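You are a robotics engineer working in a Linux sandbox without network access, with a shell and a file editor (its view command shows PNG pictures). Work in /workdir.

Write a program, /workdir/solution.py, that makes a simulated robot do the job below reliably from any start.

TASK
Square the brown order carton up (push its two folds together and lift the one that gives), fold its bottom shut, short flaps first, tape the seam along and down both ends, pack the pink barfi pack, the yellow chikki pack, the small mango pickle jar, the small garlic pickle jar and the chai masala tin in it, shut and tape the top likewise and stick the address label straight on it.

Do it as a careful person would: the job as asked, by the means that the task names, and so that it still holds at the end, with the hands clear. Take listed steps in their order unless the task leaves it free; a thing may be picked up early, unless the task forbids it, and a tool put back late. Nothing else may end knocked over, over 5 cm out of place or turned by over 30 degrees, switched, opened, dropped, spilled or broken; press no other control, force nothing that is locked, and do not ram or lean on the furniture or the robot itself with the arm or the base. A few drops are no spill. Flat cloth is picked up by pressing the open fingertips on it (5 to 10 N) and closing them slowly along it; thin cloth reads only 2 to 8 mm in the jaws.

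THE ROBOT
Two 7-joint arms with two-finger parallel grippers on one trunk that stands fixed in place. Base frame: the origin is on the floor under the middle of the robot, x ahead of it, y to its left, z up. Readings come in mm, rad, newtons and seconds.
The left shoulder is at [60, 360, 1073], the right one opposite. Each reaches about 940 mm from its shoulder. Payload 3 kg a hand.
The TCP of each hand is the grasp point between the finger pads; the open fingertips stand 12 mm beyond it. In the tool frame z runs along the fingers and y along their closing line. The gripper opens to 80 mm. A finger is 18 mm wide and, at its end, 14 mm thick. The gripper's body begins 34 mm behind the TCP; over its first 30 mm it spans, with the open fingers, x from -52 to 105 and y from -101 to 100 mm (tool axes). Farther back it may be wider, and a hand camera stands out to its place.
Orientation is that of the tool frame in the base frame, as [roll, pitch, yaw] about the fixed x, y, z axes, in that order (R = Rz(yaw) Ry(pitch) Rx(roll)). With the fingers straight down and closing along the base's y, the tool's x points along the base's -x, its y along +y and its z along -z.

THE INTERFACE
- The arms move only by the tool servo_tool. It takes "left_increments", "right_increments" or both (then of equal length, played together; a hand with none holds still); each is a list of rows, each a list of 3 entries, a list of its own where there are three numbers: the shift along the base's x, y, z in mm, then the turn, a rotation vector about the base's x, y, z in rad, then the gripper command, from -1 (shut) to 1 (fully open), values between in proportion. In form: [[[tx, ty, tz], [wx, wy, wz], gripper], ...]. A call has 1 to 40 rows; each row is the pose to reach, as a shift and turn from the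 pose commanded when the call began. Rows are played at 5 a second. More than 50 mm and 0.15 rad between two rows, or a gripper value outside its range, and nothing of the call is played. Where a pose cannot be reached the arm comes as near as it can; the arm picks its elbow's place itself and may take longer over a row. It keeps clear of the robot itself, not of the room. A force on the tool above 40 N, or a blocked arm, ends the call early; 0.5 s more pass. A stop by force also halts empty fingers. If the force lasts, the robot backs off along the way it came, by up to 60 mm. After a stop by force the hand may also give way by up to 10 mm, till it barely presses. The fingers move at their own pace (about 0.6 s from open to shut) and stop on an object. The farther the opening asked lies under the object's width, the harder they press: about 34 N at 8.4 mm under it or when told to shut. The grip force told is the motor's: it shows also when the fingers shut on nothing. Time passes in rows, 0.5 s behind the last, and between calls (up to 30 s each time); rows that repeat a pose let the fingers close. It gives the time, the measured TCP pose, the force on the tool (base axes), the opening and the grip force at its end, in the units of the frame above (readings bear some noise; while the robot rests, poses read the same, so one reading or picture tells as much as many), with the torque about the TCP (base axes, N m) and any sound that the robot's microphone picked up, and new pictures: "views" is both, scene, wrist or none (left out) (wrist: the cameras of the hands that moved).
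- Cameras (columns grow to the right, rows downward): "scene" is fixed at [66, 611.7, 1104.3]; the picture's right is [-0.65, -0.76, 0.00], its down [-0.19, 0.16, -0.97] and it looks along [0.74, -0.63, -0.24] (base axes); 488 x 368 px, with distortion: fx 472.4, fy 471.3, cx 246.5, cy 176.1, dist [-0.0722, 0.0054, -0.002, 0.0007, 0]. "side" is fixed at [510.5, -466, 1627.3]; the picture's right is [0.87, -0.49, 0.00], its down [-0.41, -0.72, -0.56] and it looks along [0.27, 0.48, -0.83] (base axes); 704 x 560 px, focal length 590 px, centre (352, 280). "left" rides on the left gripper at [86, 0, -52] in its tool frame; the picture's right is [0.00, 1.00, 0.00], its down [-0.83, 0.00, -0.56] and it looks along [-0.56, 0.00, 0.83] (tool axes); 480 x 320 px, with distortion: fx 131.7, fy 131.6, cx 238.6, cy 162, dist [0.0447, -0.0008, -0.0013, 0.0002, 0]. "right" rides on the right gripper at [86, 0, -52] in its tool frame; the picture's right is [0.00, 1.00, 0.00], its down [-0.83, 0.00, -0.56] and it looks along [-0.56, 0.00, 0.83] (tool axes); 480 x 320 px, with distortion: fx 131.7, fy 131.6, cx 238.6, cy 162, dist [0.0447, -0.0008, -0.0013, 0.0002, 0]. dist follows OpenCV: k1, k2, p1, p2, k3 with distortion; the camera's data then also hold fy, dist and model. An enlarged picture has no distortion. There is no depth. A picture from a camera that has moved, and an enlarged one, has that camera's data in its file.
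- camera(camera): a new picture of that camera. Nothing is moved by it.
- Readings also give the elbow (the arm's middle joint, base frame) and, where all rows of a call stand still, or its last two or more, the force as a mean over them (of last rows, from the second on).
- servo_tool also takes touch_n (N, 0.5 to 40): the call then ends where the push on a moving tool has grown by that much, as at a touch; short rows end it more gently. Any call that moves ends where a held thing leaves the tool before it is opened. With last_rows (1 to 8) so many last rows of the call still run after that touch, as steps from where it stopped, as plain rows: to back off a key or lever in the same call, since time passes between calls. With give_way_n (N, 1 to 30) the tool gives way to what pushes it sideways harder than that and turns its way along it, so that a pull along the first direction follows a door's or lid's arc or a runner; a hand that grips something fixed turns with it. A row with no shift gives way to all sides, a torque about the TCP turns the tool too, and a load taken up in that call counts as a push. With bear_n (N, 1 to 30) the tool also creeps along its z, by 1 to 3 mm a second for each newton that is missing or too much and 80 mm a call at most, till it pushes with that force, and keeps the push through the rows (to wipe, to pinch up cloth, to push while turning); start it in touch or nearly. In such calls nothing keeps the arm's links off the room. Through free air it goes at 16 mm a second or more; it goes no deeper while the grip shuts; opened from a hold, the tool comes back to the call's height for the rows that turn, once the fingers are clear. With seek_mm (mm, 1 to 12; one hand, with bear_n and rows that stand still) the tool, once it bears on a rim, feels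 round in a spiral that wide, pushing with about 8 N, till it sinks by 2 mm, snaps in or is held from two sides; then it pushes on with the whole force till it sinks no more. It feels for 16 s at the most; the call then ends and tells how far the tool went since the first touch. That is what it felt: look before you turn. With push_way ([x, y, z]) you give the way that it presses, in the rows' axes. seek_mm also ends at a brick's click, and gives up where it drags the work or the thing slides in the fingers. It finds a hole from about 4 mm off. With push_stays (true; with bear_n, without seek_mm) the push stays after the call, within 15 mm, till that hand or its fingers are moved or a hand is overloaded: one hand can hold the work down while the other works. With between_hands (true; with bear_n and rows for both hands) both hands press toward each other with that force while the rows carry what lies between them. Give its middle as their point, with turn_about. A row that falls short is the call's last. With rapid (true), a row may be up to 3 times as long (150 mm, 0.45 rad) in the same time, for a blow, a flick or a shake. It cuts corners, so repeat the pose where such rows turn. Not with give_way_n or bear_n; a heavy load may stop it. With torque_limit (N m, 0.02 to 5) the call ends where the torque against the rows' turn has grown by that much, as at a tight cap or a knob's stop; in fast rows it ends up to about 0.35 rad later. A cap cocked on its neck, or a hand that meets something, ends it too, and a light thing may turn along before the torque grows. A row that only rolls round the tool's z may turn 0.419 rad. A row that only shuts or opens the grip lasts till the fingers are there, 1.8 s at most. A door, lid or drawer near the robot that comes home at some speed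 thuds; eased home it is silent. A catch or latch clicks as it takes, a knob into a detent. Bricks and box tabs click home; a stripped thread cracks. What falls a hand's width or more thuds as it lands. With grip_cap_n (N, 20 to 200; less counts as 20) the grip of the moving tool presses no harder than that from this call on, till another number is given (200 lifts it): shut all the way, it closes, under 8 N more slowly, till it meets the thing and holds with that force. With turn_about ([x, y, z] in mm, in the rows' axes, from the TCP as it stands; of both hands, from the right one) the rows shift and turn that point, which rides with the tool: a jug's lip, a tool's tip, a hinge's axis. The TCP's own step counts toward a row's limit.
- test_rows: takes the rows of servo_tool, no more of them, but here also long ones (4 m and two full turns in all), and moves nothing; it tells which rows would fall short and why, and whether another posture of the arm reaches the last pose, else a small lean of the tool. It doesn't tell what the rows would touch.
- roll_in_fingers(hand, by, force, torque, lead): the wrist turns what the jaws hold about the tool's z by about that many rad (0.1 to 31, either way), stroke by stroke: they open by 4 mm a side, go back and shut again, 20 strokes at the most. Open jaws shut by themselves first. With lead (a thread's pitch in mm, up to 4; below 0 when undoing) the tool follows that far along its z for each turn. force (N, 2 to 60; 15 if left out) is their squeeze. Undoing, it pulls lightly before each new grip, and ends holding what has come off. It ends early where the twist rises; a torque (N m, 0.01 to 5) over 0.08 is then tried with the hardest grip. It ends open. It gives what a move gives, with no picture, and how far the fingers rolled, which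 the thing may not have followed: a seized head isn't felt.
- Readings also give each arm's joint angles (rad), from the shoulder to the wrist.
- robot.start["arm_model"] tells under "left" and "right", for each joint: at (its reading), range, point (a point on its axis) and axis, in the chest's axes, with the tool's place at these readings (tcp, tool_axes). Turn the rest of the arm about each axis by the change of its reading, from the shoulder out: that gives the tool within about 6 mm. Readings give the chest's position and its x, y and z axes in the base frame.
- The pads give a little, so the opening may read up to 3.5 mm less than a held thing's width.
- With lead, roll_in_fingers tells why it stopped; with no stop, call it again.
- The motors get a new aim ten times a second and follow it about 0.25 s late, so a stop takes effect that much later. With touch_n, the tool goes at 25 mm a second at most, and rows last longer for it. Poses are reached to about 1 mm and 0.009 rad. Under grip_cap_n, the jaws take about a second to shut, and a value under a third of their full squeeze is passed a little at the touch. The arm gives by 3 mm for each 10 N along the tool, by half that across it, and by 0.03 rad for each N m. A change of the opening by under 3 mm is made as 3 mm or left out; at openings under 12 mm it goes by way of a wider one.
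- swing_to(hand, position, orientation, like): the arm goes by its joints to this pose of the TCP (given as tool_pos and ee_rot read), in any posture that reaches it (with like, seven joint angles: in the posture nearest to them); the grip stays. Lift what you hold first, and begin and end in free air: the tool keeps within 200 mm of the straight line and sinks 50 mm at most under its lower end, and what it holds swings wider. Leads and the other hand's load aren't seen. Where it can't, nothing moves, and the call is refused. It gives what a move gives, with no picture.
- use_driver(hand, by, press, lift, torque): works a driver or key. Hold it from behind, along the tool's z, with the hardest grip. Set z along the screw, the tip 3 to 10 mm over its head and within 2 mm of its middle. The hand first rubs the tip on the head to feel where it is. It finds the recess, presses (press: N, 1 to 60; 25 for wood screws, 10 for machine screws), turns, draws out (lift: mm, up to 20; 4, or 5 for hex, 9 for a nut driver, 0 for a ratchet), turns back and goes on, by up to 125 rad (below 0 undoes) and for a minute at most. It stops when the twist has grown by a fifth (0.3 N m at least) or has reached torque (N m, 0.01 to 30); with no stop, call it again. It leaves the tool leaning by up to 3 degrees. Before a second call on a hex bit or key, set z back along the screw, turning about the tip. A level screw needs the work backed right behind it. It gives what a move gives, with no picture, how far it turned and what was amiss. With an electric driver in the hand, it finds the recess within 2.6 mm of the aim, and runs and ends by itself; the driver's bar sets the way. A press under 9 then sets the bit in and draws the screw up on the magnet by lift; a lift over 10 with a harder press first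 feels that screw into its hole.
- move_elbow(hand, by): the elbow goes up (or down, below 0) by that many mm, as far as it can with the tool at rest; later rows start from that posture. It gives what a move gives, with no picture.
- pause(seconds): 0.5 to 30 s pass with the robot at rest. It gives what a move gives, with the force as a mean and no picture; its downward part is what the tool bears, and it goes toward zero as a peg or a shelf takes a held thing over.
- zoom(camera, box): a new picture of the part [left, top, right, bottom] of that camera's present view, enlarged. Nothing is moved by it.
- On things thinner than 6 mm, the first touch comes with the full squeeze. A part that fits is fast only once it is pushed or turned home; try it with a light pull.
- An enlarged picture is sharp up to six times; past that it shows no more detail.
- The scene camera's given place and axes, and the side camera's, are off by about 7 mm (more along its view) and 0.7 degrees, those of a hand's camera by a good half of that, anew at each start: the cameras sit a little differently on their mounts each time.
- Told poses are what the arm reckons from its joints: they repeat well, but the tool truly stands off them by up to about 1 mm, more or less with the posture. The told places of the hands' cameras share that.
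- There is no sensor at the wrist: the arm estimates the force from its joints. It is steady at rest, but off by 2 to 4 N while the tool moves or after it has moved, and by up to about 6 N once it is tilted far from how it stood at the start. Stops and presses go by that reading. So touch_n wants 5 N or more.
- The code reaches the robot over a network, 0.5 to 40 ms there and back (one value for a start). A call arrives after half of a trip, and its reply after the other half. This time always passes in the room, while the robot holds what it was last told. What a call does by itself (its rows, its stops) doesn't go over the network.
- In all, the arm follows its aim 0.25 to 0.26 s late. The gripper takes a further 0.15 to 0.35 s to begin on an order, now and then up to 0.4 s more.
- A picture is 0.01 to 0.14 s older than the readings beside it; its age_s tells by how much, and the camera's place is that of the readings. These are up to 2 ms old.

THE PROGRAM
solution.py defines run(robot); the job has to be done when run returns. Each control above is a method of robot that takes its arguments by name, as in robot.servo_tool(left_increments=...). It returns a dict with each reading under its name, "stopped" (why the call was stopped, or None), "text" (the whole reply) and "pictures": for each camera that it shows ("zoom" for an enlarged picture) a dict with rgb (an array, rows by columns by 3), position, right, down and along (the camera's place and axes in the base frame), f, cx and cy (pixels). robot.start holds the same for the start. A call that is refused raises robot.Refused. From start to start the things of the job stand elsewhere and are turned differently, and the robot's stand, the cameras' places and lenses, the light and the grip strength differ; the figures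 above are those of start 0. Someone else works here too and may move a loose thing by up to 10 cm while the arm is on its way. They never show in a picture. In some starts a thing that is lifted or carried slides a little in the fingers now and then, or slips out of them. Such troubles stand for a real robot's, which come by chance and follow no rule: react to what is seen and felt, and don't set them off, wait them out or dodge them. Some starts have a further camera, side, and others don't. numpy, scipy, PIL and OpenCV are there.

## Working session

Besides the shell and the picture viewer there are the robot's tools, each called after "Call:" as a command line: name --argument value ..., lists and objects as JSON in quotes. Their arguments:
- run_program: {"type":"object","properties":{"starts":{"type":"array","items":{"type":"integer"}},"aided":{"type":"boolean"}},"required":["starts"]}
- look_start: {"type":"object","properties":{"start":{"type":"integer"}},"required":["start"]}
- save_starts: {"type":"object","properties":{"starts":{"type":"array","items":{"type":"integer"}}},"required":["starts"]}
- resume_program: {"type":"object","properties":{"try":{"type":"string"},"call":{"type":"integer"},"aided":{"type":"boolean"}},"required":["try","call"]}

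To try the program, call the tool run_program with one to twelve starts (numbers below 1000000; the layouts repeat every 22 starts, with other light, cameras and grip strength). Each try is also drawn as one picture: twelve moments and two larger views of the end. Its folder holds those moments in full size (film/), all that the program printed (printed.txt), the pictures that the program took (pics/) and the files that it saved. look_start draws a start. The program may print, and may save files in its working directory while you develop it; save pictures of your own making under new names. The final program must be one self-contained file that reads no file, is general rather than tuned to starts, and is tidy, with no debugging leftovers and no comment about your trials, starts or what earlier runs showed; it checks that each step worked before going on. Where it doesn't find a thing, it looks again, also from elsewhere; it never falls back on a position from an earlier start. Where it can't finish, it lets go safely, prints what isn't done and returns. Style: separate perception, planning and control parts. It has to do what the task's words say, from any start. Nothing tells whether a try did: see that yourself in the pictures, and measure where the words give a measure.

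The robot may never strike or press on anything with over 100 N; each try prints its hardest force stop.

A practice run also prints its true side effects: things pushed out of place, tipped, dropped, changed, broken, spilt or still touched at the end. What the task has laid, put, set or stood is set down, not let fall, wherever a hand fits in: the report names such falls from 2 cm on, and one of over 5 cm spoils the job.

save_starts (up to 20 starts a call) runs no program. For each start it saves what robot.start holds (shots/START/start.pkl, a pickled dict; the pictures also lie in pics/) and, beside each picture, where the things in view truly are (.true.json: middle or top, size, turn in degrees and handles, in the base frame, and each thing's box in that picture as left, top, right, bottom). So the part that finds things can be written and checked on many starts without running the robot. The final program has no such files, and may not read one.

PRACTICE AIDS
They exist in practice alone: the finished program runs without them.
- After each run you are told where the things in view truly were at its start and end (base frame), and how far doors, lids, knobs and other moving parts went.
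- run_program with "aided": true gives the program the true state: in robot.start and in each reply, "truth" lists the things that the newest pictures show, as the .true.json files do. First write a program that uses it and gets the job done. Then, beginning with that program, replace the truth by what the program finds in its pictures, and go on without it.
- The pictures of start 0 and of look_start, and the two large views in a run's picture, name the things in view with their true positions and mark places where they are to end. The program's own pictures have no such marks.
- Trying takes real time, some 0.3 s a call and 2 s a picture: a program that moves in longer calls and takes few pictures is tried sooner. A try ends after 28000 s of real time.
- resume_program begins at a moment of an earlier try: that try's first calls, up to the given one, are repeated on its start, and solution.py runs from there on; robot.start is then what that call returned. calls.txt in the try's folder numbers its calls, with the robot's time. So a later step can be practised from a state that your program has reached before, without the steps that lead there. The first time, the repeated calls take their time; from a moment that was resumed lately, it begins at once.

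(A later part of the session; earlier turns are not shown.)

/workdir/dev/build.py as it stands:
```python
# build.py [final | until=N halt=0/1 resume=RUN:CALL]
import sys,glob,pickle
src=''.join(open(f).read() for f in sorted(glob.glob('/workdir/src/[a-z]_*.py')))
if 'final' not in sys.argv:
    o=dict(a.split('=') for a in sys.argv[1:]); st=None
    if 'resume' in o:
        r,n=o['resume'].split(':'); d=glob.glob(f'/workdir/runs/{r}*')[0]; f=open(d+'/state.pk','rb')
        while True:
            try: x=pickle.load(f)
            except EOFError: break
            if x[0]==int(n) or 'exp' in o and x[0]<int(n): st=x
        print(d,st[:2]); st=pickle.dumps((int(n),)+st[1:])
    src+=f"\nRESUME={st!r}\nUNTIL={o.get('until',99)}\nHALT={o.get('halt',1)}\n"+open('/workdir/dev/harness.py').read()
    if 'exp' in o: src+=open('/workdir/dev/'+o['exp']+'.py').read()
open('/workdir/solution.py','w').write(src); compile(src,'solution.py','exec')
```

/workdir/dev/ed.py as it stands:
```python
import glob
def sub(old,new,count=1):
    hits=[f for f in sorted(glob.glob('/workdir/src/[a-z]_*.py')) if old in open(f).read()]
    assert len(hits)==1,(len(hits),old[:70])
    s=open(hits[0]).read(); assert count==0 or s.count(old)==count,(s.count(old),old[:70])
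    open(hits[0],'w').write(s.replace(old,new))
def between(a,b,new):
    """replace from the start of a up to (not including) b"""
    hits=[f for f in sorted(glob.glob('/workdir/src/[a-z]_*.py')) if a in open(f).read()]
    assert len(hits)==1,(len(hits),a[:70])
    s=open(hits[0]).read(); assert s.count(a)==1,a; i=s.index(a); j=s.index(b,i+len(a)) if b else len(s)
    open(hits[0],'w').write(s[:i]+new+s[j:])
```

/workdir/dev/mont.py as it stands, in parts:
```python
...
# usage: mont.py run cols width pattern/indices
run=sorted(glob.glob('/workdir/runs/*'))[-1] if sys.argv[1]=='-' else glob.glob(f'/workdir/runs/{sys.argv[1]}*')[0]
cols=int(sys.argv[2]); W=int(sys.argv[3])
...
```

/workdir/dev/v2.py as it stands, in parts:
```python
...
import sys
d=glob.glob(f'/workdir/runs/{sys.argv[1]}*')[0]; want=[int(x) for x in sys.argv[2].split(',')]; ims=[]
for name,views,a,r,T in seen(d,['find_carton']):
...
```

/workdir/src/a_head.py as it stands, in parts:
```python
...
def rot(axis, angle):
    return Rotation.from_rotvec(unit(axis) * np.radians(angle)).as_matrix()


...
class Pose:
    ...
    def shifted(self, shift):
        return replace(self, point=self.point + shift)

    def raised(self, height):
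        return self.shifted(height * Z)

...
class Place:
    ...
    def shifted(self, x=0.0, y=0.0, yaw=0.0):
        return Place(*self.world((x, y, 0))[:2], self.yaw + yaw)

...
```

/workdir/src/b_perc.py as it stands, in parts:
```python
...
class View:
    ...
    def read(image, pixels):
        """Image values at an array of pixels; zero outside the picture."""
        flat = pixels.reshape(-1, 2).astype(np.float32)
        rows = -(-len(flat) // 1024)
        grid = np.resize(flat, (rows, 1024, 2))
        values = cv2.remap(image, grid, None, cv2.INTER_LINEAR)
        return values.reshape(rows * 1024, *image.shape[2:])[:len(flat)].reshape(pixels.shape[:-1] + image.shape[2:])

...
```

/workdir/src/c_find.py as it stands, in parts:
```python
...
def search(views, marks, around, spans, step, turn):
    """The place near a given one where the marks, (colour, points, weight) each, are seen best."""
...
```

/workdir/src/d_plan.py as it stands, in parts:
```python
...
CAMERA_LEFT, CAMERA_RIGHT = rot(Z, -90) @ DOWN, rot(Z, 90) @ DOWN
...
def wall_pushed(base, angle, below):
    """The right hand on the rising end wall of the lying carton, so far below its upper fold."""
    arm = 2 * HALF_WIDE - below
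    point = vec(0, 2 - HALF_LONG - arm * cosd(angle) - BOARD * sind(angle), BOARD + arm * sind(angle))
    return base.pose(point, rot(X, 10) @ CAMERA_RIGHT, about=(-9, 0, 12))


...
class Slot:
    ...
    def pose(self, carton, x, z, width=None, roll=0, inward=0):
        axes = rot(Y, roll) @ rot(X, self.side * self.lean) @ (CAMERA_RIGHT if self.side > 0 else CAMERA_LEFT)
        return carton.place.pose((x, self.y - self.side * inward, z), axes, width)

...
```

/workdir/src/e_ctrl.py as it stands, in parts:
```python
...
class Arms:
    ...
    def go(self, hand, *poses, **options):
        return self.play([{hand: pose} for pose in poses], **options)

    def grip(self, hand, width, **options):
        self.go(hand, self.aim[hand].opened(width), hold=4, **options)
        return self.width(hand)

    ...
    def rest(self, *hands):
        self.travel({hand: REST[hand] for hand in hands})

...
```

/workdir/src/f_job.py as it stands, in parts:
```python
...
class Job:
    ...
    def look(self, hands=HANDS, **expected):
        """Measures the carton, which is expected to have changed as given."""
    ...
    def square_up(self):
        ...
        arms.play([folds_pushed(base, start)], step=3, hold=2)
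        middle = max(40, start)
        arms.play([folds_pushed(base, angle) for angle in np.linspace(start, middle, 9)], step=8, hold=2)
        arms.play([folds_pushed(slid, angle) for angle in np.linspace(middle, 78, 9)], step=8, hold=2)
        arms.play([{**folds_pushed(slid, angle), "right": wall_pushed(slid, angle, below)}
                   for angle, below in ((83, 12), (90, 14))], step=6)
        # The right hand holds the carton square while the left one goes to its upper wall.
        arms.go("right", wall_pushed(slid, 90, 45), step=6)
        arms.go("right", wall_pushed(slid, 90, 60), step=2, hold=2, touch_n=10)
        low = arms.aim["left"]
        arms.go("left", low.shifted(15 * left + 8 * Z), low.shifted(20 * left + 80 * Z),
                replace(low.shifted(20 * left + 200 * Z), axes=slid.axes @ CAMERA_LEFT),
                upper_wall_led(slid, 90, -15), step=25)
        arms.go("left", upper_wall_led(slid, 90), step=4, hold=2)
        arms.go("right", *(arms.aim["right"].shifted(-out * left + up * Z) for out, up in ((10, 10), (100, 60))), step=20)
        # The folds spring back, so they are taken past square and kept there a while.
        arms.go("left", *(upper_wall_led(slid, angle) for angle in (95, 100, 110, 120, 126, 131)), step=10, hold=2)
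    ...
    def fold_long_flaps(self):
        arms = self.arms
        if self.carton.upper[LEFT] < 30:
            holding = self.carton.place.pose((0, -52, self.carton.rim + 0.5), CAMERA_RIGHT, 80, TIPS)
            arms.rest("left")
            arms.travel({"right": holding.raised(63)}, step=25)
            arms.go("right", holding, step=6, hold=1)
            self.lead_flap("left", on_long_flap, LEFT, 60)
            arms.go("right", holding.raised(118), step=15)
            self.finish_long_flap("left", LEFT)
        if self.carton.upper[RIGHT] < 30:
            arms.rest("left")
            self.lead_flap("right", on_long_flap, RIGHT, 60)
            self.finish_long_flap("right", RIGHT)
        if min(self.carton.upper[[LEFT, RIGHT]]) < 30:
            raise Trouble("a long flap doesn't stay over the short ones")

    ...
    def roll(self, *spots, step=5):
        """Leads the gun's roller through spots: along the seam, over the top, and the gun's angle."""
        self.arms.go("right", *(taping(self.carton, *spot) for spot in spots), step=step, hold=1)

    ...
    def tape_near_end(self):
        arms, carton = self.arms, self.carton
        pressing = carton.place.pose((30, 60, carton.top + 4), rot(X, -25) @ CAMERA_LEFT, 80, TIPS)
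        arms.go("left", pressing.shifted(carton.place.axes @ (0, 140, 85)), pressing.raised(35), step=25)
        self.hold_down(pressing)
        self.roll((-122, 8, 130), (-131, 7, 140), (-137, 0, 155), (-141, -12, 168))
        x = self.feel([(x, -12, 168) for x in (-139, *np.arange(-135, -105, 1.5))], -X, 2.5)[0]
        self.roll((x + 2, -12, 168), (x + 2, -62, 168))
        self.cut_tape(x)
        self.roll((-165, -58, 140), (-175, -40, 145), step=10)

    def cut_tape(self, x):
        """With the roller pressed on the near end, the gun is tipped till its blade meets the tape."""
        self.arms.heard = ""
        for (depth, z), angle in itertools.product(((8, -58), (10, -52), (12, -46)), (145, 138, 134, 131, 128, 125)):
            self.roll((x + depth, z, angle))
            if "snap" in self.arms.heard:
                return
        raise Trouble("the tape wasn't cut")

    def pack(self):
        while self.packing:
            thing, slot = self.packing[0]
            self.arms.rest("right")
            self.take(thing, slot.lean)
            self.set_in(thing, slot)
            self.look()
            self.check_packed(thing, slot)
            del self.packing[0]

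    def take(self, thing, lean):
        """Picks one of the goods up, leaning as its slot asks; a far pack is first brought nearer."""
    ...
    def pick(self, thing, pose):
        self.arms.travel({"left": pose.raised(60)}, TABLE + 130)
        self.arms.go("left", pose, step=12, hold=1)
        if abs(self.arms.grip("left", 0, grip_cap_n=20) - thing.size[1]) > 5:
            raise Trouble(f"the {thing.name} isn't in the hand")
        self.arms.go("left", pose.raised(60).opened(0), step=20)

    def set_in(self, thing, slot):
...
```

```bash
cd /workdir/dev; cut -c1-170 ../runs/074_start5/log.txt; python3 mont.py 074 1 760 zoom
```

```text
roller [-132.3    0.1  -64.1]
#156 t408 experiment>roll r[397.3  45.2 946.7] F[-5.4  0.  -2.6] w22.1 M[0.06, 0.9, -0.22] 
#157 t412 experiment>roll r[ 440.1   29.5 1003.9] F[-3.1 -1.7 -3.3] w22.8 M[0.14, 0.66, -0.09] 
#158 t413 experiment>roll r[ 455.6   24.  1017.4] F[-1.6 -1.7 -3.7] w22.8 M[0.12, 0.33, 0.02] 
#159 t415 experiment>roll r[ 464.6   20.  1024.4] F[-0.7 -2.3 -3.9] w22.8 M[0.04, 0.33, -0.1] 
#160 t416 experiment>roll r[ 471.5   17.8 1028.6] F[-2.3 -1.2 -3.3] w22.8 M[0.11, 0.56, 0.08] heard: snap
#161 t418 experiment>roll r[ 395.3   46.2 1013.6] F[-0.8 -1.4 -2. ] w22.8 M[0.13, 0.55, 0.04] 
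#162 t421 steps>experiment r[ 499.     7.5 1180.6] F[-0.7 -0.5 -2.6] w22.8 M[0.08, 0.41, 0.08] 
[array([183.7, 157.7]), array([184.2, 174.7]), array([184.8, 191.4])]
== end #165 t421
/workdir/runs/074_start5 1
```

View /tmp/a.png

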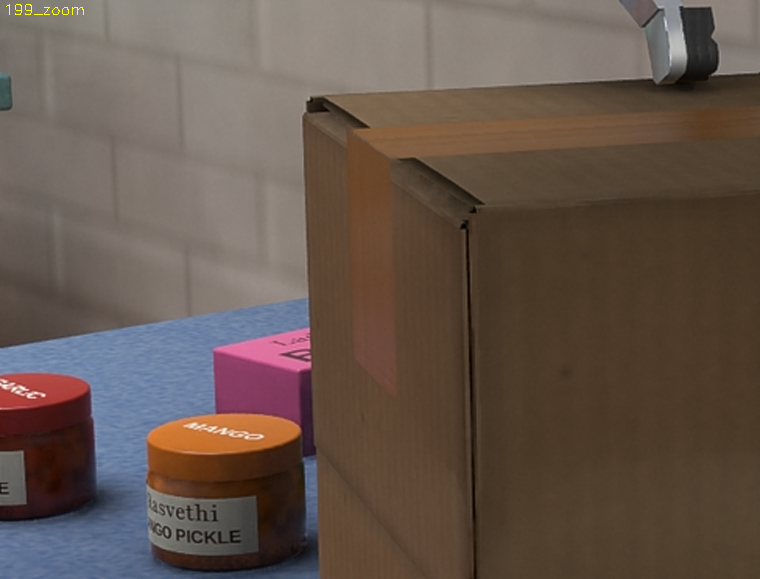

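```bash
cd /workdir/dev; cat > e.py <<'EOF'
from ed import *
sub('''wall_pushed(slid, 90, 60), step=2, hold=2, touch_n=10)''','''wall_pushed(slid, 90, 61), step=3, hold=2)''')
sub('''base.pose(point, rot(X, 10) @ CAMERA_RIGHT, about=(-9, 0, 12))''','''base.pose(point, rot(X, 16) @ CAMERA_RIGHT, about=(-9, 0, 12))''')
sub('''        self.roll((x + 2, -12, 168), (x + 2, -62, 168))
        self.cut_tape(x)
        self.roll((-165, -58, 140), (-175, -40, 145), step=10)
''','''        self.roll((x + 2, -12, 168), (x + 2, -54, 168))
        self.cut_tape(x)
        self.roll((-165, -54, 140), (-175, -40, 145), step=10)
''')
between('''        for (depth, z), angle in itertools.product(((8, -58)''','''            if "snap"''','''        for (depth, z, angle), short in itertools.product(((8, -54, 131), (11, -51, 129.5), (13, -45, 126.5)), (10, 4, 2, 0)):
            self.roll((x + depth, z, angle + short))
''')
sub('''            self.arms.rest("right")
            self.take(thing, slot.lean)
            self.set_in(thing, slot)
            self.look()
''','''            self.arms.rest("right")
            self.take(thing, slot.lean)
            self.set_in(thing, slot)
            self.look()
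            self.arms.rest("right")
''')
EOF
python3 e.py; python3 build.py resume=072_start11:191
```

```text
/workdir/runs/072_start11 (191, 8)
```

Call:
resume_program --try "072_start11" --call 191 --aided true

```text
start 11: the program ran to its end; ended at 627 s after 60 calls; force stops 0; side effects: order barfi was dropped, not set down; pink barfi pack was let fall 6 cm into its place; picture: runs/075_start11/film.png
truly, at the start (base frame, mm): brown order carton middle [696.0, 47.0, 742.0], turned -92.0 degrees; pink barfi pack middle [760.0, 356.0, 758.0], turned 24.0 degrees; brown order carton inside top [651.0, 49.0, 828.0], turned -92.0 degrees; yellow chikki pack middle [857.0, 216.0, 755.0], turned 0.0 degrees; small mango pickle jar middle [651.0, 247.0, 761.0], turned -72.0 degrees; small garlic pickle jar middle [603.0, 350.0, 761.0], turned -116.0 degrees; chai masala tin middle [763.0, 227.0, 761.0], turned -79.0 degrees; address label middle [799.0, -324.0, 815.0], turned -89.0 degrees; brown order carton back wall middle [689.0, -122.0, 752.0], turned to 178.0 degrees (shut 90.0, open 0.0); brown order carton back bottom flap middle [595.0, -118.0, 752.0], turned to 0.0 degrees (shut 90.0, open 0.0); brown order carton right bottom flap middle [597.0, -154.0, 745.0], turned to -0.0 degrees (shut 90.0, open 0.0); brown order carton back top flap middle [782.0, -126.0, 752.0], turned to 0.0 degrees (shut 90.0, open 0.0); brown order carton left bottom flap middle [607.0, 86.0, 749.0], turned to 0.0 degrees (shut 90.0, open 0.0); brown order carton front bottom flap middle [602.0, 51.0, 742.0], turned to 0.0 degrees (shut 90.0, open 0.0); brown order carton left wall middle [697.0, 82.0, 749.0], turned to 2.0 degrees (shut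 90.0, open 0.0); label feeder middle [825.0, -323.0, 777.0], turned -89.0 degrees
truly, at the end (base frame, mm): brown order carton middle [629.0, -141.0, 792.0], turned 156.0 degrees; pink barfi pack middle [761.0, 353.0, 758.0], turned 25.0 degrees; brown order carton inside top [664.0, -62.0, 748.0], turned 156.0 degrees; yellow chikki pack middle [857.0, 216.0, 755.0], turned 0.0 degrees; small mango pickle jar middle [593.0, 1.0, 769.0], turned 175.0 degrees; small garlic pickle jar middle [603.0, 350.0, 761.0], turned -116.0 degrees; chai masala tin middle [570.0, -50.0, 768.0], turned -14.0 degrees; address label middle [799.0, -324.0, 815.0], turned -89.0 degrees; brown order carton front top flap middle [629.0, -141.0, 886.0], turned to 0.1 degrees (shut 90.0, open 0.0); brown order carton back top flap middle [699.0, 17.0, 886.0], turned to 1.1 degrees (shut 90.0, open 0.0); brown order carton back wall middle [699.0, 18.0, 792.0], turned to 90.3 degrees (shut 90.0, open 0.0); brown order carton back bottom flap middle [682.0, -22.0, 742.0], turned to 90.0 degrees (shut 90.0, open 0.0); red tape gun middle [745.0, -458.0, 769.0], turned 1.0 degrees; brown order carton right top flap middle [553.0, -12.0, 882.0], turned to -0.3 degrees (shut 90.0, open 0.0); brown order carton left top flap middle [776.0, -112.0, 882.0], turned to -0.6 degrees (shut 90.0, open 0.0); brown order carton right wall middle [553.0, -12.0, 792.0], turned to 89.7 degrees (shut 90.0, open 0.0)
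truly, parts that move: brown order carton back wall turns from 90 (shut) to 0 (open) degrees: 178 at the start, 47.5 to 178 on the way, 90.3 at the end; brown order carton back bottom flap turns from 90 (shut) to 0 (open) degrees: 0 at the start, 0 to 90.3 on the way, 90 at the end; brown order carton right bottom flap turns from 90 (shut) to 0 (open) degrees: -0 at the start, -0 to 116.1 on the way, 89.8 at the end; brown order carton back top flap turns from 90 (shut) to 0 (open) degrees: 0 at the start, -0.3 to 5.8 on the way, 1.1 at the end; brown order carton left bottom flap turns from 90 (shut) to 0 (open) degrees: 0 at the start, 0 to 116.8 on the way, 89.8 at the end; brown order carton front bottom flap turns from 90 (shut) to 0 (open) degrees: 0 at the start, -0.1 to 90.3 on the way, 90 at the end; brown order carton left wall turns from 90 (shut) to 0 (open) degrees: 2 at the start, 2 to 132.5 on the way, 89.7 at the end; brown order carton front top flap turns from 90 (shut) to 0 (open) degrees: 0 at the start, 0 to 5.8 on the way, 0.1 at the end
TROUBLE pack the goods 251 stopped in row 1 (left hand): the held thing left the tool; the commanded pose is now the measured one
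```

```bash
cd /workdir/dev; cat > lg.py <<'EOF'
import sys,glob,re
# lg.py RUN [from-pattern] [width]: compact log without plain travel lines
d=sorted(glob.glob('/workdir/runs/*'))[-1] if sys.argv[1]=='-' else sorted(glob.glob(f'/workdir/runs/{sys.argv[1]}*'))[0]
L=open(d+'/log.txt').read().split('\n'); pat=sys.argv[2] if len(sys.argv)>2 else ''; W=int(sys.argv[3]) if len(sys.argv)>3 else 200
i=next((k for k,l in enumerate(L) if re.search(pat,l)),0); end=sys.argv[4] if len(sys.argv)>4 else None
for l in L[i:]:
    if end and re.search(end,l): break
    if re.search(r'travel>lift|look>travel|rest>travel|locate>travel',l) and not re.search('stopped|reach|heard',l): continue
    l=re.sub(r'\s+',' ',l).replace('[ ','[').replace(' ]',']'); l=re.sub(r' \| pics.*','',l); l=re.sub(r' t\d+ ',' ',l)
    print(l[:W])
EOF
python3 lg.py - "" 230
```

```text
== 8 pack the goods #191 t0
== 8 take #192
 find_thing chai masala tin -> (762.2,227.2,0.0) | [763.0, 227.0, 761.0]y-79.0t0
 plan_grasp -> [(762.2,227.2,0.0) -180 0 0] 0.0s
#195 pick>travel l[762.8 227.3 836.5] F[0. 1.6 -0.3] w75.7 
#196 take>pick l[762.7 227.2 776.] F[2.1 1.2 -1.] w75.7 
#197 pick>grip l[762.7 227.2 776.1] F[2.2 0.7 -1.] w52.6 g16.9 
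#198 take>pick l[761.6 227.1 835.5] F[-0.1 -0.7 -1.9] w52.6 
#200 set_in>travel l[656.2 -81.8 989.7] F[0.3 1.1 -0.9] w52.6 
#201 pack>set_in l[637.3 -82.3 795.1] F[-2.4 4.2 2.8] w52.6 
#202 pack>set_in l[637.6 -82.2 783.2] F[1.2 0.1 0.1] w52.6 
#203 set_in>grip l[637.6 -82.1 783.2] F[2. 2.1 -0.2] w65.9 g0.0 
#204 set_in>push_to_end l[637.3 -82.1 806.7] F[-0.1 -0.1 1.2] w65.9 
#205 push_to_end>grip l[637.4 -82.1 806.9] F[0.1 0.2 1.6] w0.0 g31.1 
#206 set_in>push_to_end l[676.3 -105.3 794.] F[0.9 -0.2 0.8] w0.0 
#207 set_in>push_to_end l[635.7 -87.2 784.3] F[2. 1.1 3.7] w0.0 
#208 set_in>push_to_end l[635.5 -86.7 784.] F[0.6 0.9 3.1] w65.5 
#209 set_in>push_to_end l[643. -90.3 788.] F[1.7 2.4 -1.6] w41.7 
#210 pack>set_in l[656.4 -81.3 989.9] F[3.3 -0.4 -2.1] w29.6 
 find_carton -> (664.2,-61.6,-24.2) skew89.6 [0.8 2.1 1.5 1.] | C[629.0, -141.0, 792.0]y156.0t90 in[664.0, -62.0, 748.0]y156.0 bwa=90 rwa=90 lwa=90 rbof=90
#216 check_packed>travel l[636.8 -122.7 1035.3] F[-0.4 -0.5 -0.8] w29.6 
 find_packed chai masala tin -> (561.3,-59.5,65.8) | [570.0, -50.0, 768.0]y-14.0t0
== 8 take #218
 find_thing mango pickle jar -> (650.0,247.5,-0.0) | [651.0, 247.0, 761.0]y-72.0t0
 plan_grasp -> [(650.0,247.5,0.0) -180 0 0] 0.0s
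#221 pick>travel l[650.3 247.6 837.1] F[-0.8 0.6 -0.1] w76.0 
#222 take>pick l[649.7 247.3 777.] F[1.2 1.6 0.7] w76.0 
#223 pick>grip l[649.7 247.3 777.1] F[1. 1.5 0.3] w53.8 g17.9 
#224 take>pick l[650.1 247.1 836.8] F[1.1 0.2 -1.7] w53.8 
#226 set_in>travel l[672.7 -42.3 989.7] F[1.5 -0.7 -1.7] w53.8 
#227 pack>set_in l[661.2 -28. 795.3] F[1. 1.2 -1.4] w53.8 
#228 pack>set_in l[661. -28.2 784.1] F[-0.4 1.7 -0.8] w53.8 
#229 set_in>grip l[661.1 -28.2 784.2] F[-0.3 1.5 -0.2] w65.9 g0.2 
#230 set_in>push_to_end l[661.4 -27.7 807.4] F[1.9 0.2 -0.3] w65.9 
#231 push_to_end>grip l[661.2 -27.8 807.6] F[1.3 0.5 0.6] w0.0 g32.5 
#232 set_in>push_to_end l[702. -46. 795.4] F[0. 0.3 -0.8] w0.0 
#233 set_in>push_to_end l[661.3 -28.1 784.5] F[-0.1 -0.2 3.3] w0.0 
#234 set_in>push_to_end l[661.1 -28.2 784.7] F[1.9 0.7 2.2] w65.9 
#235 set_in>push_to_end l[668.8 -31.9 789.1] F[-0.3 2. 0.1] w49.5 
#236 pack>set_in l[673.5 -42.6 989.9] F[0.7 1.1 -1.2] w29.6 
 find_carton -> (664.3,-61.6,-24.2) skew89.6 [0. 2.4 1.7 0.9] | C[629.0, -141.0, 792.0]y156.0t90 in[664.0, -62.0, 748.0]y156.0 bwa=90 rwa=90 lwa=90 rbof=90
#242 check_packed>travel l[637.2 -123. 1035.3] F[-0.8 0.3 1.8] w29.6 
 find_packed mango pickle jar -> (561.5,18.4,65.8) | [593.0, 1.0, 769.0]y175.0t0
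== 8 take #244
 find_thing barfi pack -> (759.2,356.6,24.4) | [760.0, 356.0, 758.0]y24.0t0
 plan_grasp -> [(759.2,356.6,24.4) -180 0 0] 0.0s
#247 pick>travel l[759.9 356.7 830.4] F[0.7 1.8 0.] w76.8 
#248 take>pick l[759.6 356.7 769.4] F[-0.3 0.9 -0.4] w76.8 
#249 pick>grip l[759.6 356.6 769.5] F[0.5 0.5 -0.8] w55.0 g18.0 
#250 take>pick l[759.3 356.9 829.9] F[2.3 -0.2 0.] w55.4 
#251 travel>lift l[759.7 356.7 853.6] F[-0.6 2.7 -0.2] w42.9 stopped in row 1 (left hand): the held thing left the tool; the commanded pose is now the measured one
!! stopped in row 1 (left hand): the held thing left the tool; the commanded pose is now the measured one
== end #251 t627
```

```bash
cd /workdir/dev; cat > e.py <<'EOF'
from ed import *
sub('''self.arms.grip("left", 0, grip_cap_n=20)''','''self.arms.grip("left", 0, grip_cap_n=35)''')
EOF
python3 e.py; python3 build.py resume=075_start11:244; tail -5 ../runs/075_start11/calls.txt | cut -c1-200
```

```text
/workdir/runs/075_start11 (244, 8)
247 620.2 s servo_tool
248 621.9 s servo_tool
249 625.1 s servo_tool
250 626.2 s servo_tool
251 627.1 s servo_tool
```

Call:
resume_program --try "075_start11" --call 244 --aided true

```text
start 11: the program ran to its end; ended at 606 s after 2 calls; force stops 0; side effects: order mango was dropped, not set down; small mango pickle jar was let fall 21 cm into its place; picture: runs/076_start11/film.png
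truly, at the start (base frame, mm): brown order carton middle [696.0, 47.0, 742.0], turned -92.0 degrees; pink barfi pack middle [760.0, 356.0, 758.0], turned 24.0 degrees; brown order carton inside top [651.0, 49.0, 828.0], turned -92.0 degrees; yellow chikki pack middle [857.0, 216.0, 755.0], turned 0.0 degrees; small mango pickle jar middle [651.0, 247.0, 761.0], turned -72.0 degrees; small garlic pickle jar middle [603.0, 350.0, 761.0], turned -116.0 degrees; chai masala tin middle [763.0, 227.0, 761.0], turned -79.0 degrees; address label middle [799.0, -324.0, 815.0], turned -89.0 degrees; brown order carton back wall middle [689.0, -122.0, 752.0], turned to 178.0 degrees (shut 90.0, open 0.0); brown order carton back bottom flap middle [595.0, -118.0, 752.0], turned to 0.0 degrees (shut 90.0, open 0.0); brown order carton right bottom flap middle [597.0, -154.0, 745.0], turned to -0.0 degrees (shut 90.0, open 0.0); brown order carton back top flap middle [782.0, -126.0, 752.0], turned to 0.0 degrees (shut 90.0, open 0.0); brown order carton left bottom flap middle [607.0, 86.0, 749.0], turned to 0.0 degrees (shut 90.0, open 0.0); brown order carton front bottom flap middle [602.0, 51.0, 742.0], turned to 0.0 degrees (shut 90.0, open 0.0); brown order carton left wall middle [697.0, 82.0, 749.0], turned to 2.0 degrees (shut 90.0, open 0.0); label feeder middle [825.0, -323.0, 777.0], turned -89.0 degrees
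truly, at the end (base frame, mm): brown order carton middle [629.0, -141.0, 792.0], turned 156.0 degrees; pink barfi pack middle [760.0, 356.0, 758.0], turned 24.0 degrees; yellow chikki pack middle [857.0, 216.0, 755.0], turned 0.0 degrees; small mango pickle jar middle [646.0, 180.0, 761.0], turned -72.0 degrees; small garlic pickle jar middle [603.0, 350.0, 761.0], turned -116.0 degrees; chai masala tin middle [570.0, -50.0, 768.0], turned -14.0 degrees; address label middle [799.0, -324.0, 815.0], turned -89.0 degrees; brown order carton back top flap middle [699.0, 17.0, 886.0], turned to 1.1 degrees (shut 90.0, open 0.0); brown order carton right top flap middle [553.0, -12.0, 882.0], turned to -0.3 degrees (shut 90.0, open 0.0); brown order carton front top flap middle [629.0, -141.0, 886.0], turned to 0.1 degrees (shut 90.0, open 0.0); brown order carton back wall middle [699.0, 18.0, 792.0], turned to 90.3 degrees (shut 90.0, open 0.0); red tape gun middle [745.0, -458.0, 769.0], turned 1.0 degrees; brown order carton right wall middle [553.0, -12.0, 792.0], turned to 89.7 degrees (shut 90.0, open 0.0)
truly, parts that move: brown order carton back wall turns from 90 (shut) to 0 (open) degrees: 178 at the start, 90.3 to 178 on the way, 90.3 at the end; brown order carton back bottom flap turns from 90 (shut) to 0 (open) degrees: 0 at the start, 0 to 90.1 on the way, 90.1 at the end; brown order carton right bottom flap turns from 90 (shut) to 0 (open) degrees: -0 at the start, -0 to 89.9 on the way, 89.8 at the end; brown order carton back top flap turns from 90 (shut) to 0 (open) degrees: 0 at the start, 0 to 1.1 on the way, 1.1 at the end; brown order carton left bottom flap turns from 90 (shut) to 0 (open) degrees: 0 at the start, 0 to 89.9 on the way, 89.8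 at the end; brown order carton front bottom flap turns from 90 (shut) to 0 (open) degrees: 0 at the start, 0 to 90.1 on the way, 90.1 at the end; brown order carton left wall turns from 90 (shut) to 0 (open) degrees: 2 at the start, 2 to 89.7 on the way, 89.7 at the end; brown order carton right top flap turns from 90 (shut) to 0 (open) degrees: 0 at the start, -0.3 to 0 on the way, -0.3 at the end
TROUBLE pack the goods 246 a pose is out of reach
```

```bash
cd /workdir/dev; python3 lg.py - "" 230
```

```text
== 8 pack the goods #244 t0
== 8 take #245
#246 locate>travel l[625.3 299.8 1088.1] F[1.6 0.5 -0.4] w30.0 left hand out of reach, approached as far as the arm can: row 1 (row 1: joint 2, 7 at its end (1 is at the shoulder); short by 36.0 mm and 0.087 rad)
!! a pose is out of reach
== end #246 t606
```

```bash
cd /workdir/dev; cat > e.py <<'EOF'
from ed import *
sub('''self.arms.grip("left", 0, grip_cap_n=35)''','''self.arms.grip("left", 0)''')
EOF
python3 e.py; python3 build.py resume=072_start11:191
```

```text
/workdir/runs/072_start11 (191, 8)
```

Call:
resume_program --try "072_start11" --call 191 --aided true

```text
start 11: the program ran to its end; ended at 861 s after 156 calls; force stops 0; side effects: order carton back top is still touched; picture: runs/077_start11/film.png
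truly, at the start (base frame, mm): brown order carton middle [696.0, 47.0, 742.0], turned -92.0 degrees; pink barfi pack middle [760.0, 356.0, 758.0], turned 24.0 degrees; brown order carton inside top [651.0, 49.0, 828.0], turned -92.0 degrees; yellow chikki pack middle [857.0, 216.0, 755.0], turned 0.0 degrees; small mango pickle jar middle [651.0, 247.0, 761.0], turned -72.0 degrees; small garlic pickle jar middle [603.0, 350.0, 761.0], turned -116.0 degrees; chai masala tin middle [763.0, 227.0, 761.0], turned -79.0 degrees; address label middle [799.0, -324.0, 815.0], turned -89.0 degrees; brown order carton back wall middle [689.0, -122.0, 752.0], turned to 178.0 degrees (shut 90.0, open 0.0); brown order carton back bottom flap middle [595.0, -118.0, 752.0], turned to 0.0 degrees (shut 90.0, open 0.0); brown order carton right bottom flap middle [597.0, -154.0, 745.0], turned to -0.0 degrees (shut 90.0, open 0.0); brown order carton back top flap middle [782.0, -126.0, 752.0], turned to 0.0 degrees (shut 90.0, open 0.0); brown order carton left bottom flap middle [607.0, 86.0, 749.0], turned to 0.0 degrees (shut 90.0, open 0.0); brown order carton front bottom flap middle [602.0, 51.0, 742.0], turned to 0.0 degrees (shut 90.0, open 0.0); brown order carton left wall middle [697.0, 82.0, 749.0], turned to 2.0 degrees (shut 90.0, open 0.0); label feeder middle [825.0, -323.0, 777.0], turned -89.0 degrees
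truly, at the end (base frame, mm): brown order carton middle [628.0, -141.0, 792.0], turned 156.0 degrees; pink barfi pack middle [758.0, -73.0, 765.0], turned -114.0 degrees; brown order carton inside top [664.0, -62.0, 748.0], turned 156.0 degrees; yellow chikki pack middle [675.0, -35.0, 758.0], turned -114.0 degrees; small mango pickle jar middle [591.0, 2.0, 769.0], turned 173.0 degrees; small garlic pickle jar middle [644.0, -105.0, 765.0], turned 130.0 degrees; chai masala tin middle [571.0, -50.0, 768.0], turned -15.0 degrees; address label middle [799.0, -324.0, 815.0], turned -89.0 degrees; brown order carton back top flap middle [684.0, -15.0, 868.0], turned to 55.2 degrees (shut 90.0, open 0.0); brown order carton front top flap middle [628.0, -141.0, 886.0], turned to 0.1 degrees (shut 90.0, open 0.0); brown order carton right top flap middle [592.0, -30.0, 841.0], turned to 87.8 degrees (shut 90.0, open 0.0); brown order carton left top flap middle [735.0, -94.0, 841.0], turned to 87.5 degrees (shut 90.0, open 0.0); brown order carton back wall middle [698.0, 18.0, 792.0], turned to 90.3 degrees (shut 90.0, open 0.0); brown order carton back bottom flap middle [681.0, -22.0, 742.0], turned to 90.0 degrees (shut 90.0, open 0.0); brown order carton right wall middle [552.0, -12.0, 792.0], turned to 89.7 degrees (shut 90.0, open 0.0); brown order carton left wall middle [775.0, -111.0, 792.0], turned to 89.7 degrees (shut 90.0, open 0.0)
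truly, parts that move: brown order carton back wall turns from 90 (shut) to 0 (open) degrees: 178 at the start, 90.3 to 178 on the way, 90.3 at the end; brown order carton back bottom flap turns from 90 (shut) to 0 (open) degrees: 0 at the start, 0 to 90.1 on the way, 90 at the end; brown order carton right bottom flap turns from 90 (shut) to 0 (open) degrees: -0 at the start, -0 to 89.9 on the way, 89.7 at the end; brown order carton back top flap turns from 90 (shut) to 0 (open) degrees: 0 at the start, 0 to 55.2 on the way, 55.2 at the end; brown order carton left bottom flap turns from 90 (shut) to 0 (open) degrees: 0 at the start, 0 to 89.9 on the way, 89.7 at the end; brown order carton front bottom flap turns from 90 (shut) to 0 (open) degrees: 0 at the start, 0 to 90.1 on the way, 90 at the end; brown order carton left wall turns from 90 (shut) to 0 (open) degrees: 2 at the start, 2 to 89.7 on the way, 89.7 at the end; brown order carton right top flap turns from 90 (shut) to 0 (open) degrees: 0 at the start, -0.4 to 114.3 on the way, 87.8 at the end
TROUBLE fold the top's long flaps 347 a pose is out of reach
```

```bash
cd /workdir/dev; python3 lg.py - "" 230 | grep -v "push_to_end\|set_in>grip" | head -30 | grep "grip\|!!\|find_packed"; python3 lg.py - "find_thing barfi" 230
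```

```text
#197 pick>grip l[762.8 227.3 775.6] F[1.3 0.7 -0.4] w52.6 g44.8 
 find_packed chai masala tin -> (572.8,-53.6,65.8) | [571.0, -50.0, 768.0]y-15.0t0
#223 pick>grip l[649.7 247.4 776.8] F[0. 1.8 -1.4] w53.4 g44.8 
 find_packed mango pickle jar -> (561.1,0.2,65.9) | [592.0, 2.0, 769.0]y173.0t0
 find_thing barfi pack -> (759.0,356.5,24.4) | [760.0, 356.0, 758.0]y24.0t0
 plan_grasp -> [(759.0,356.5,24.4) -180 0 0] 0.0s
#247 pick>travel l[759.1 355.8 830.2] F[0.7 1.7 -0.5] w76.8 
#248 take>pick l[759.4 355.8 770.2] F[-0.4 0.7 0.4] w76.8 
#249 pick>grip l[759.1 356.1 770.1] F[-1.4 0.9 1.6] w55.0 g44.7 
#250 take>pick l[758.6 356.8 829.4] F[-0.6 1.6 -1.7] w55.0 
#252 set_in>travel l[672.5 -42.5 990.1] F[-1.1 1.8 -1.2] w55.0 
#253 pack>set_in l[691.5 -42.1 788.8] F[0.4 -0.1 -1.] w55.0 
#254 pack>set_in l[691.9 -41.6 777.] F[2.4 1.5 -2.4] w55.0 
#255 set_in>grip l[691.8 -41.6 777.1] F[2.1 1.5 -0.8] w66.7 g0.1 
#256 set_in>push_to_end l[691.5 -41.9 801.3] F[-1.5 0.7 -0.3] w66.7 
#257 push_to_end>grip l[691.6 -41.7 801.3] F[-1.5 0.7 -0.4] w0.0 g34.6 
#258 set_in>push_to_end l[650.9 -23.3 788.] F[1.9 0.6 0.3] w0.0 
#259 set_in>push_to_end l[691.3 -42. 777.6] F[0.1 2.3 2.5] w0.0 
#260 set_in>push_to_end l[692. -41.5 777.7] F[2. 1.7 3.8] w64.4 
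#261 set_in>push_to_end l[683.5 -38.1 781.8] F[0.3 0.8 -0.6] w30.4 
#262 pack>set_in l[672.8 -41.9 990.2] F[2. -0.2 -1.1] w30.4 
 find_carton -> (664.1,-61.6,-24.1) skew89.6 [-0.9 2.2 1.9 0.8] | C[629.0, -142.0, 792.0]y156.0t90 bwa=90 rwa=90 lwa=90 fbof=90 lbof=90
#268 check_packed>travel l[636.9 -122.9 1035.1] F[1.3 0.9 0.2] w30.4 
 find_packed barfi pack -> (757.6,-72.4,65.9) | [759.0, -73.0, 765.0]y-114.0t0
== 8 take #270
 find_thing chikki pack -> (856.0,216.8,0.3) | [857.0, 216.0, 755.0]y0.0t0
 plan_grasp -> [(856.0,216.8,0.3) -180 15 0] 0.0s
 plan_stopover -> (760.0,220.0,0.0) 0.0s
#273 pick>travel l[855.9 217.1 827.7] F[-0.2 0.5 0.1] w72.2 
#274 take>pick l[855.9 216.5 767.] F[-0.8 1. -0.4] w72.2 
#275 pick>grip l[856. 216.5 766.9] F[-0.7 0.9 -0.5] w49.5 g44.6 
#276 take>pick l[856.1 217. 826.] F[0.6 0.5 -3.8] w49.5 
#277 take>take l[760.3 219.9 775.5] F[0.8 -0.9 -0.3] w49.5 
#278 take>take l[760.2 220.2 767.1] F[-0.9 -0.1 -1.6] w49.5 
#279 take>grip l[760.2 220.2 767.1] F[-0.9 0. -0.3] w71.8 g0.1 
 find_thing chikki pack -> (760.5,220.8,0.3) | [761.0, 220.0, 755.0]y0.0t0
 plan_grasp -> [(760.5,220.8,0.3) -180 0 0] 0.0s
#283 pick>travel l[761.3 221.2 826.6] F[-0.1 1.8 -1.1] w71.8 
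#284 take>pick l[760. 220.8 767.4] F[-0.5 1.6 -0.3] w71.8 
#285 pick>grip l[760. 220.8 767.4] F[-0.3 1.8 -0.6] w49.5 g45.0 
#286 take>pick l[760.1 220.8 827.6] F[1. 0.7 -1.1] w49.5 
#288 set_in>travel l[672.9 -42.2 990.4] F[2. 1.1 -1.3] w49.5 
#289 pack>set_in l[676.4 -34.8 784.] F[-0.2 0.8 -1.2] w49.5 
#290 pack>set_in l[676.2 -34.8 771.4] F[1.9 2.5 0.] w49.5 
#291 set_in>grip l[676.2 -34.8 771.3] F[1.7 2.9 1.5] w61.6 g0.0 
#292 pack>set_in l[672.9 -42. 989.7] F[1.2 0.6 -1.] w61.6 
 find_carton -> (664.1,-61.1,-24.0) skew89.4 [-1. 2.5 1.7 0.6] | C[629.0, -142.0, 792.0]y156.0t90 in[665.0, -62.0, 748.0]y156.0 bwa=90 rwa=90 lwa=90 rbof=90
#298 check_packed>travel l[636.8 -122.1 1034.6] F[-0.8 0.1 -0.5] w61.6 
 find_packed chikki pack -> (682.1,-37.1,66.0) | [676.0, -35.0, 758.0]y-114.0t0
== 8 take #300
 find_thing garlic pickle jar -> (601.4,351.2,-0.0) | [603.0, 350.0, 761.0]y-116.0t0
 plan_grasp -> [(601.4,351.2,0.0) 0 20 0] 0.0s
#303 pick>travel l[601.6 351.8 837.1] F[0.1 1.1 -2.3] w75.7 
#304 take>pick l[601.5 351.4 776.9] F[1.1 0.4 0.5] w75.7 
#305 pick>grip l[601.5 351.5 777.1] F[0.5 0.1 0.4] w53.0 g44.8 
#306 take>pick l[601.7 351.4 836.5] F[0.2 0.4 0.3] w53.0 
#308 set_in>travel l[642.1 -110. 989.4] F[1.2 1. -0.3] w53.0 
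#309 pack>set_in l[644.7 -104.7 793.4] F[1. 3. -1.] w53.0 
#310 pack>set_in l[644.9 -104.8 781.7] F[0.9 0.9 -2.8] w53.0 
#311 set_in>grip l[644.9 -104.8 781.6] F[0.8 0.6 -1.2] w65.9 g0.1 
#312 pack>set_in l[642.7 -110.1 989.8] F[0.6 2.1 0.9] w65.9 
 find_carton -> (663.8,-61.2,-24.1) skew89.4 [-1.2 2.3 2. 0.9] | C[629.0, -142.0, 792.0]y156.0t90 bwa=90 rwa=90 lwa=90 rbof=90 lbof=90
#318 check_packed>travel l[636.9 -122.6 1034.9] F[1.5 0.8 0.8] w65.9 
 find_packed garlic pickle jar -> (647.4,-107.7,65.9) | [645.0, -106.0, 765.0]y130.0t0
== 9 fold the top's short flaps #319 t756
#322 lead_flap>travel r[787.4 -88.3 961.1] F[1.3 0.8 -1.9] w0.0 
#323 fold_short_flaps>lead_flap r[787.5 -87.8 938.5] F[0.3 1. 4.] w0.0 
#324 fold_short_flaps>lead_flap r[715.5 -52.6 819.8] F[1.8 0.9 3.4] w0.0 
#325 fold_short_flaps>wait l[520. 299.5 1079.7] F[2. -0.2 1.] w65.9 r[715.3 -52.5 819.5] F[1.5 1.1 3.1] w0.0 
#326 g>fold_short_flaps r[714.2 -52.6 908.9] F[0.4 0.6 -0.2] w0.0 
 find_carton -> (668.5,-63.0,-24.6) skew89.5 [81. 1.9 1.8 1.1] | C[633.0, -143.0, 792.0]y155.0t90 ltof=69 bwa=90 rwa=90 lwa=90 rbof=90 fbof=90
#332 lead_flap>travel l[572.8 13.6 961.2] F[-0.3 -0.9 1.2] w0.0 
#333 fold_short_flaps>lead_flap l[573. 13.2 937.2] F[1.5 2.4 1.8] w0.0 
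#334 fold_short_flaps>lead_flap l[642.5 -18.9 821.1] F[-0.1 1. 3.1] w0.0 
#335 fold_short_flaps>wait l[642.5 -18.9 820.8] F[0.1 0.8 2.6] w0.0 r[520.1 -380.4 1080.] F[0.5 -0.4 -0.3] w0.0 
#336 g>fold_short_flaps l[642.5 -18.4 909.] F[0.1 2.3 1.4] w0.0 
 find_carton -> (663.5,-60.5,-24.1) skew89.2 [87.1 1.8 74.5 0.3] | C[629.0, -140.0, 792.0]y156.0t90 rtof=69 ltof=69 bwa=90 rwa=90 lwa=90 rbof=90 lbof=90
== 10 fold the top's long flaps #340 t841
#342 fold_long_flaps>travel r[642.5 -108.4 918.2] F[1.3 -0.2 -0.6] w79.6 
#343 g>fold_long_flaps r[642.3 -108.5 855.9] F[0.3 1. 1.1] w79.6 
#344 lead_flap>travel l[702.5 26.2 964.6] F[0.5 0.7 0.2] w80.0 
#345 fold_long_flaps>lead_flap l[702.1 26.4 940.2] F[1.9 2. 0.3] w80.0 
#346 fold_long_flaps>lead_flap l[671.8 -42.3 905.9] F[2.2 5.3 3.7] w80.0 
#347 g>fold_long_flaps r[642.3 -108.5 922.] F[1.5 2.3 -0.8] w79.6 right hand out of reach, approached as far as the arm can: row 5 (row 5: the arm would meet the other arm; short by 7.0 mm and 0.0 rad)
!! a pose is out of reach
== end #347 t861
```

```bash
cd /workdir/dev; cat > e.py <<'EOF'
from ed import *
sub('''            arms.go("right", holding.raised(118), step=15)
''','''            arms.go("right", *(holding.shifted(self.carton.place.axes @ (0, -out, up)) for out, up in ((0, 38), (14, 55), (20, 118))),
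                    step=15)
''')
EOF
python3 e.py; python3 build.py resume=077_start11:340
```

```text
/workdir/runs/077_start11 (340, 10)
```

Call:
resume_program --try "077_start11" --call 340 --aided true

```text
start 11: the program ran to its end; ended at 855 s after 6 calls; force stops 1, the hardest at 55 N; side effects: none; picture: runs/078_start11/film.png
truly, at the start (base frame, mm): brown order carton middle [696.0, 47.0, 742.0], turned -92.0 degrees; pink barfi pack middle [760.0, 356.0, 758.0], turned 24.0 degrees; brown order carton inside top [651.0, 49.0, 828.0], turned -92.0 degrees; yellow chikki pack middle [857.0, 216.0, 755.0], turned 0.0 degrees; small mango pickle jar middle [651.0, 247.0, 761.0], turned -72.0 degrees; small garlic pickle jar middle [603.0, 350.0, 761.0], turned -116.0 degrees; chai masala tin middle [763.0, 227.0, 761.0], turned -79.0 degrees; address label middle [799.0, -324.0, 815.0], turned -89.0 degrees; brown order carton back wall middle [689.0, -122.0, 752.0], turned to 178.0 degrees (shut 90.0, open 0.0); brown order carton back bottom flap middle [595.0, -118.0, 752.0], turned to 0.0 degrees (shut 90.0, open 0.0); brown order carton right bottom flap middle [597.0, -154.0, 745.0], turned to -0.0 degrees (shut 90.0, open 0.0); brown order carton back top flap middle [782.0, -126.0, 752.0], turned to 0.0 degrees (shut 90.0, open 0.0); brown order carton left bottom flap middle [607.0, 86.0, 749.0], turned to 0.0 degrees (shut 90.0, open 0.0); brown order carton front bottom flap middle [602.0, 51.0, 742.0], turned to 0.0 degrees (shut 90.0, open 0.0); brown order carton left wall middle [697.0, 82.0, 749.0], turned to 2.0 degrees (shut 90.0, open 0.0); label feeder middle [825.0, -323.0, 777.0], turned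 -89.0 degrees
truly, at the end (base frame, mm): brown order carton middle [596.0, -218.0, 793.0], turned 149.0 degrees; pink barfi pack middle [734.0, -167.0, 765.0], turned -122.0 degrees; brown order carton inside top [641.0, -144.0, 748.0], turned 149.0 degrees; yellow chikki pack middle [761.0, 221.0, 755.0], turned 0.0 degrees; small mango pickle jar middle [578.0, -72.0, 769.0], turned 169.0 degrees; small garlic pickle jar middle [603.0, 350.0, 761.0], turned -116.0 degrees; chai masala tin middle [550.0, -120.0, 768.0], turned -23.0 degrees; address label middle [799.0, -324.0, 815.0], turned -89.0 degrees; brown order carton back top flap middle [686.0, -69.0, 886.0], turned to -0.1 degrees (shut 90.0, open 0.0); brown order carton back wall middle [686.0, -70.0, 792.0], turned to 90.3 degrees (shut 90.0, open 0.0); brown order carton right top flap middle [537.0, -80.0, 882.0], turned to -0.4 degrees (shut 90.0, open 0.0); brown order carton back bottom flap middle [663.0, -106.0, 742.0], turned to 90.0 degrees (shut 90.0, open 0.0); brown order carton front top flap middle [596.0, -218.0, 886.0], turned to 0.1 degrees (shut 90.0, open 0.0); brown order carton right wall middle [537.0, -80.0, 792.0], turned to 89.7 degrees (shut 90.0, open 0.0); brown order carton right bottom flap middle [574.0, -103.0, 746.0], turned to 89.7 degrees (shut 90.0, open 0.0); brown order carton front bottom flap middle [618.0, -181.0, 742.0], turned to 89.9 degrees (shut 90.0, open 0.0)
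truly, parts that move: brown order carton back wall turns from 90 (shut) to 0 (open) degrees: 178 at the start, 90.3 to 178 on the way, 90.3 at the end; brown order carton back bottom flap turns from 90 (shut) to 0 (open) degrees: 0 at the start, 0 to 90.1 on the way, 90 at the end; brown order carton right bottom flap turns from 90 (shut) to 0 (open) degrees: -0 at the start, -0 to 89.9 on the way, 89.7 at the end; brown order carton back top flap turns from 90 (shut) to 0 (open) degrees: 0 at the start, -0.1 to 4.1 on the way, -0.1 at the end; brown order carton left bottom flap turns from 90 (shut) to 0 (open) degrees: 0 at the start, 0 to 89.9 on the way, 89.7 at the end; brown order carton front bottom flap turns from 90 (shut) to 0 (open) degrees: 0 at the start, 0 to 90.1 on the way, 89.9 at the end; brown order carton left wall turns from 90 (shut) to 0 (open) degrees: 2 at the start, 2 to 89.7 on the way, 89.7 at the end; brown order carton right top flap turns from 90 (shut) to 0 (open) degrees: 0 at the start, -0.4 to 0 on the way, -0.4 at the end
TROUBLE fold the top's long flaps 346 a pose is out of reach
```

```bash
cd /workdir/dev; python3 lg.py - "" 200
```

```text
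== 10 fold the top's long flaps #340 t0
#342 fold_long_flaps>travel r[642.1 -109.2 918.5] F[2.1 0.8 -1.2] w80.0 
#343 g>fold_long_flaps r[642.9 -109. 855.6] F[-0.5 0.9 0.4] w80.0 
#344 lead_flap>travel l[696. 60.4 1110.9] F[1.5 0.1 1.2] w80.0 
#345 fold_long_flaps>lead_flap l[696. 60.1 1085.3] F[1.4 1.3 -2.] w80.0 
#346 fold_long_flaps>lead_flap l[667.5 -4.1 1057.9] F[1.4 1.8 -1.3] w80.0 left hand out of reach, approached as far as the arm can: row 12 (row 12: the arm would meet the other arm; short by 4.0 mm an
!! a pose is out of reach
== end #346 t854
```

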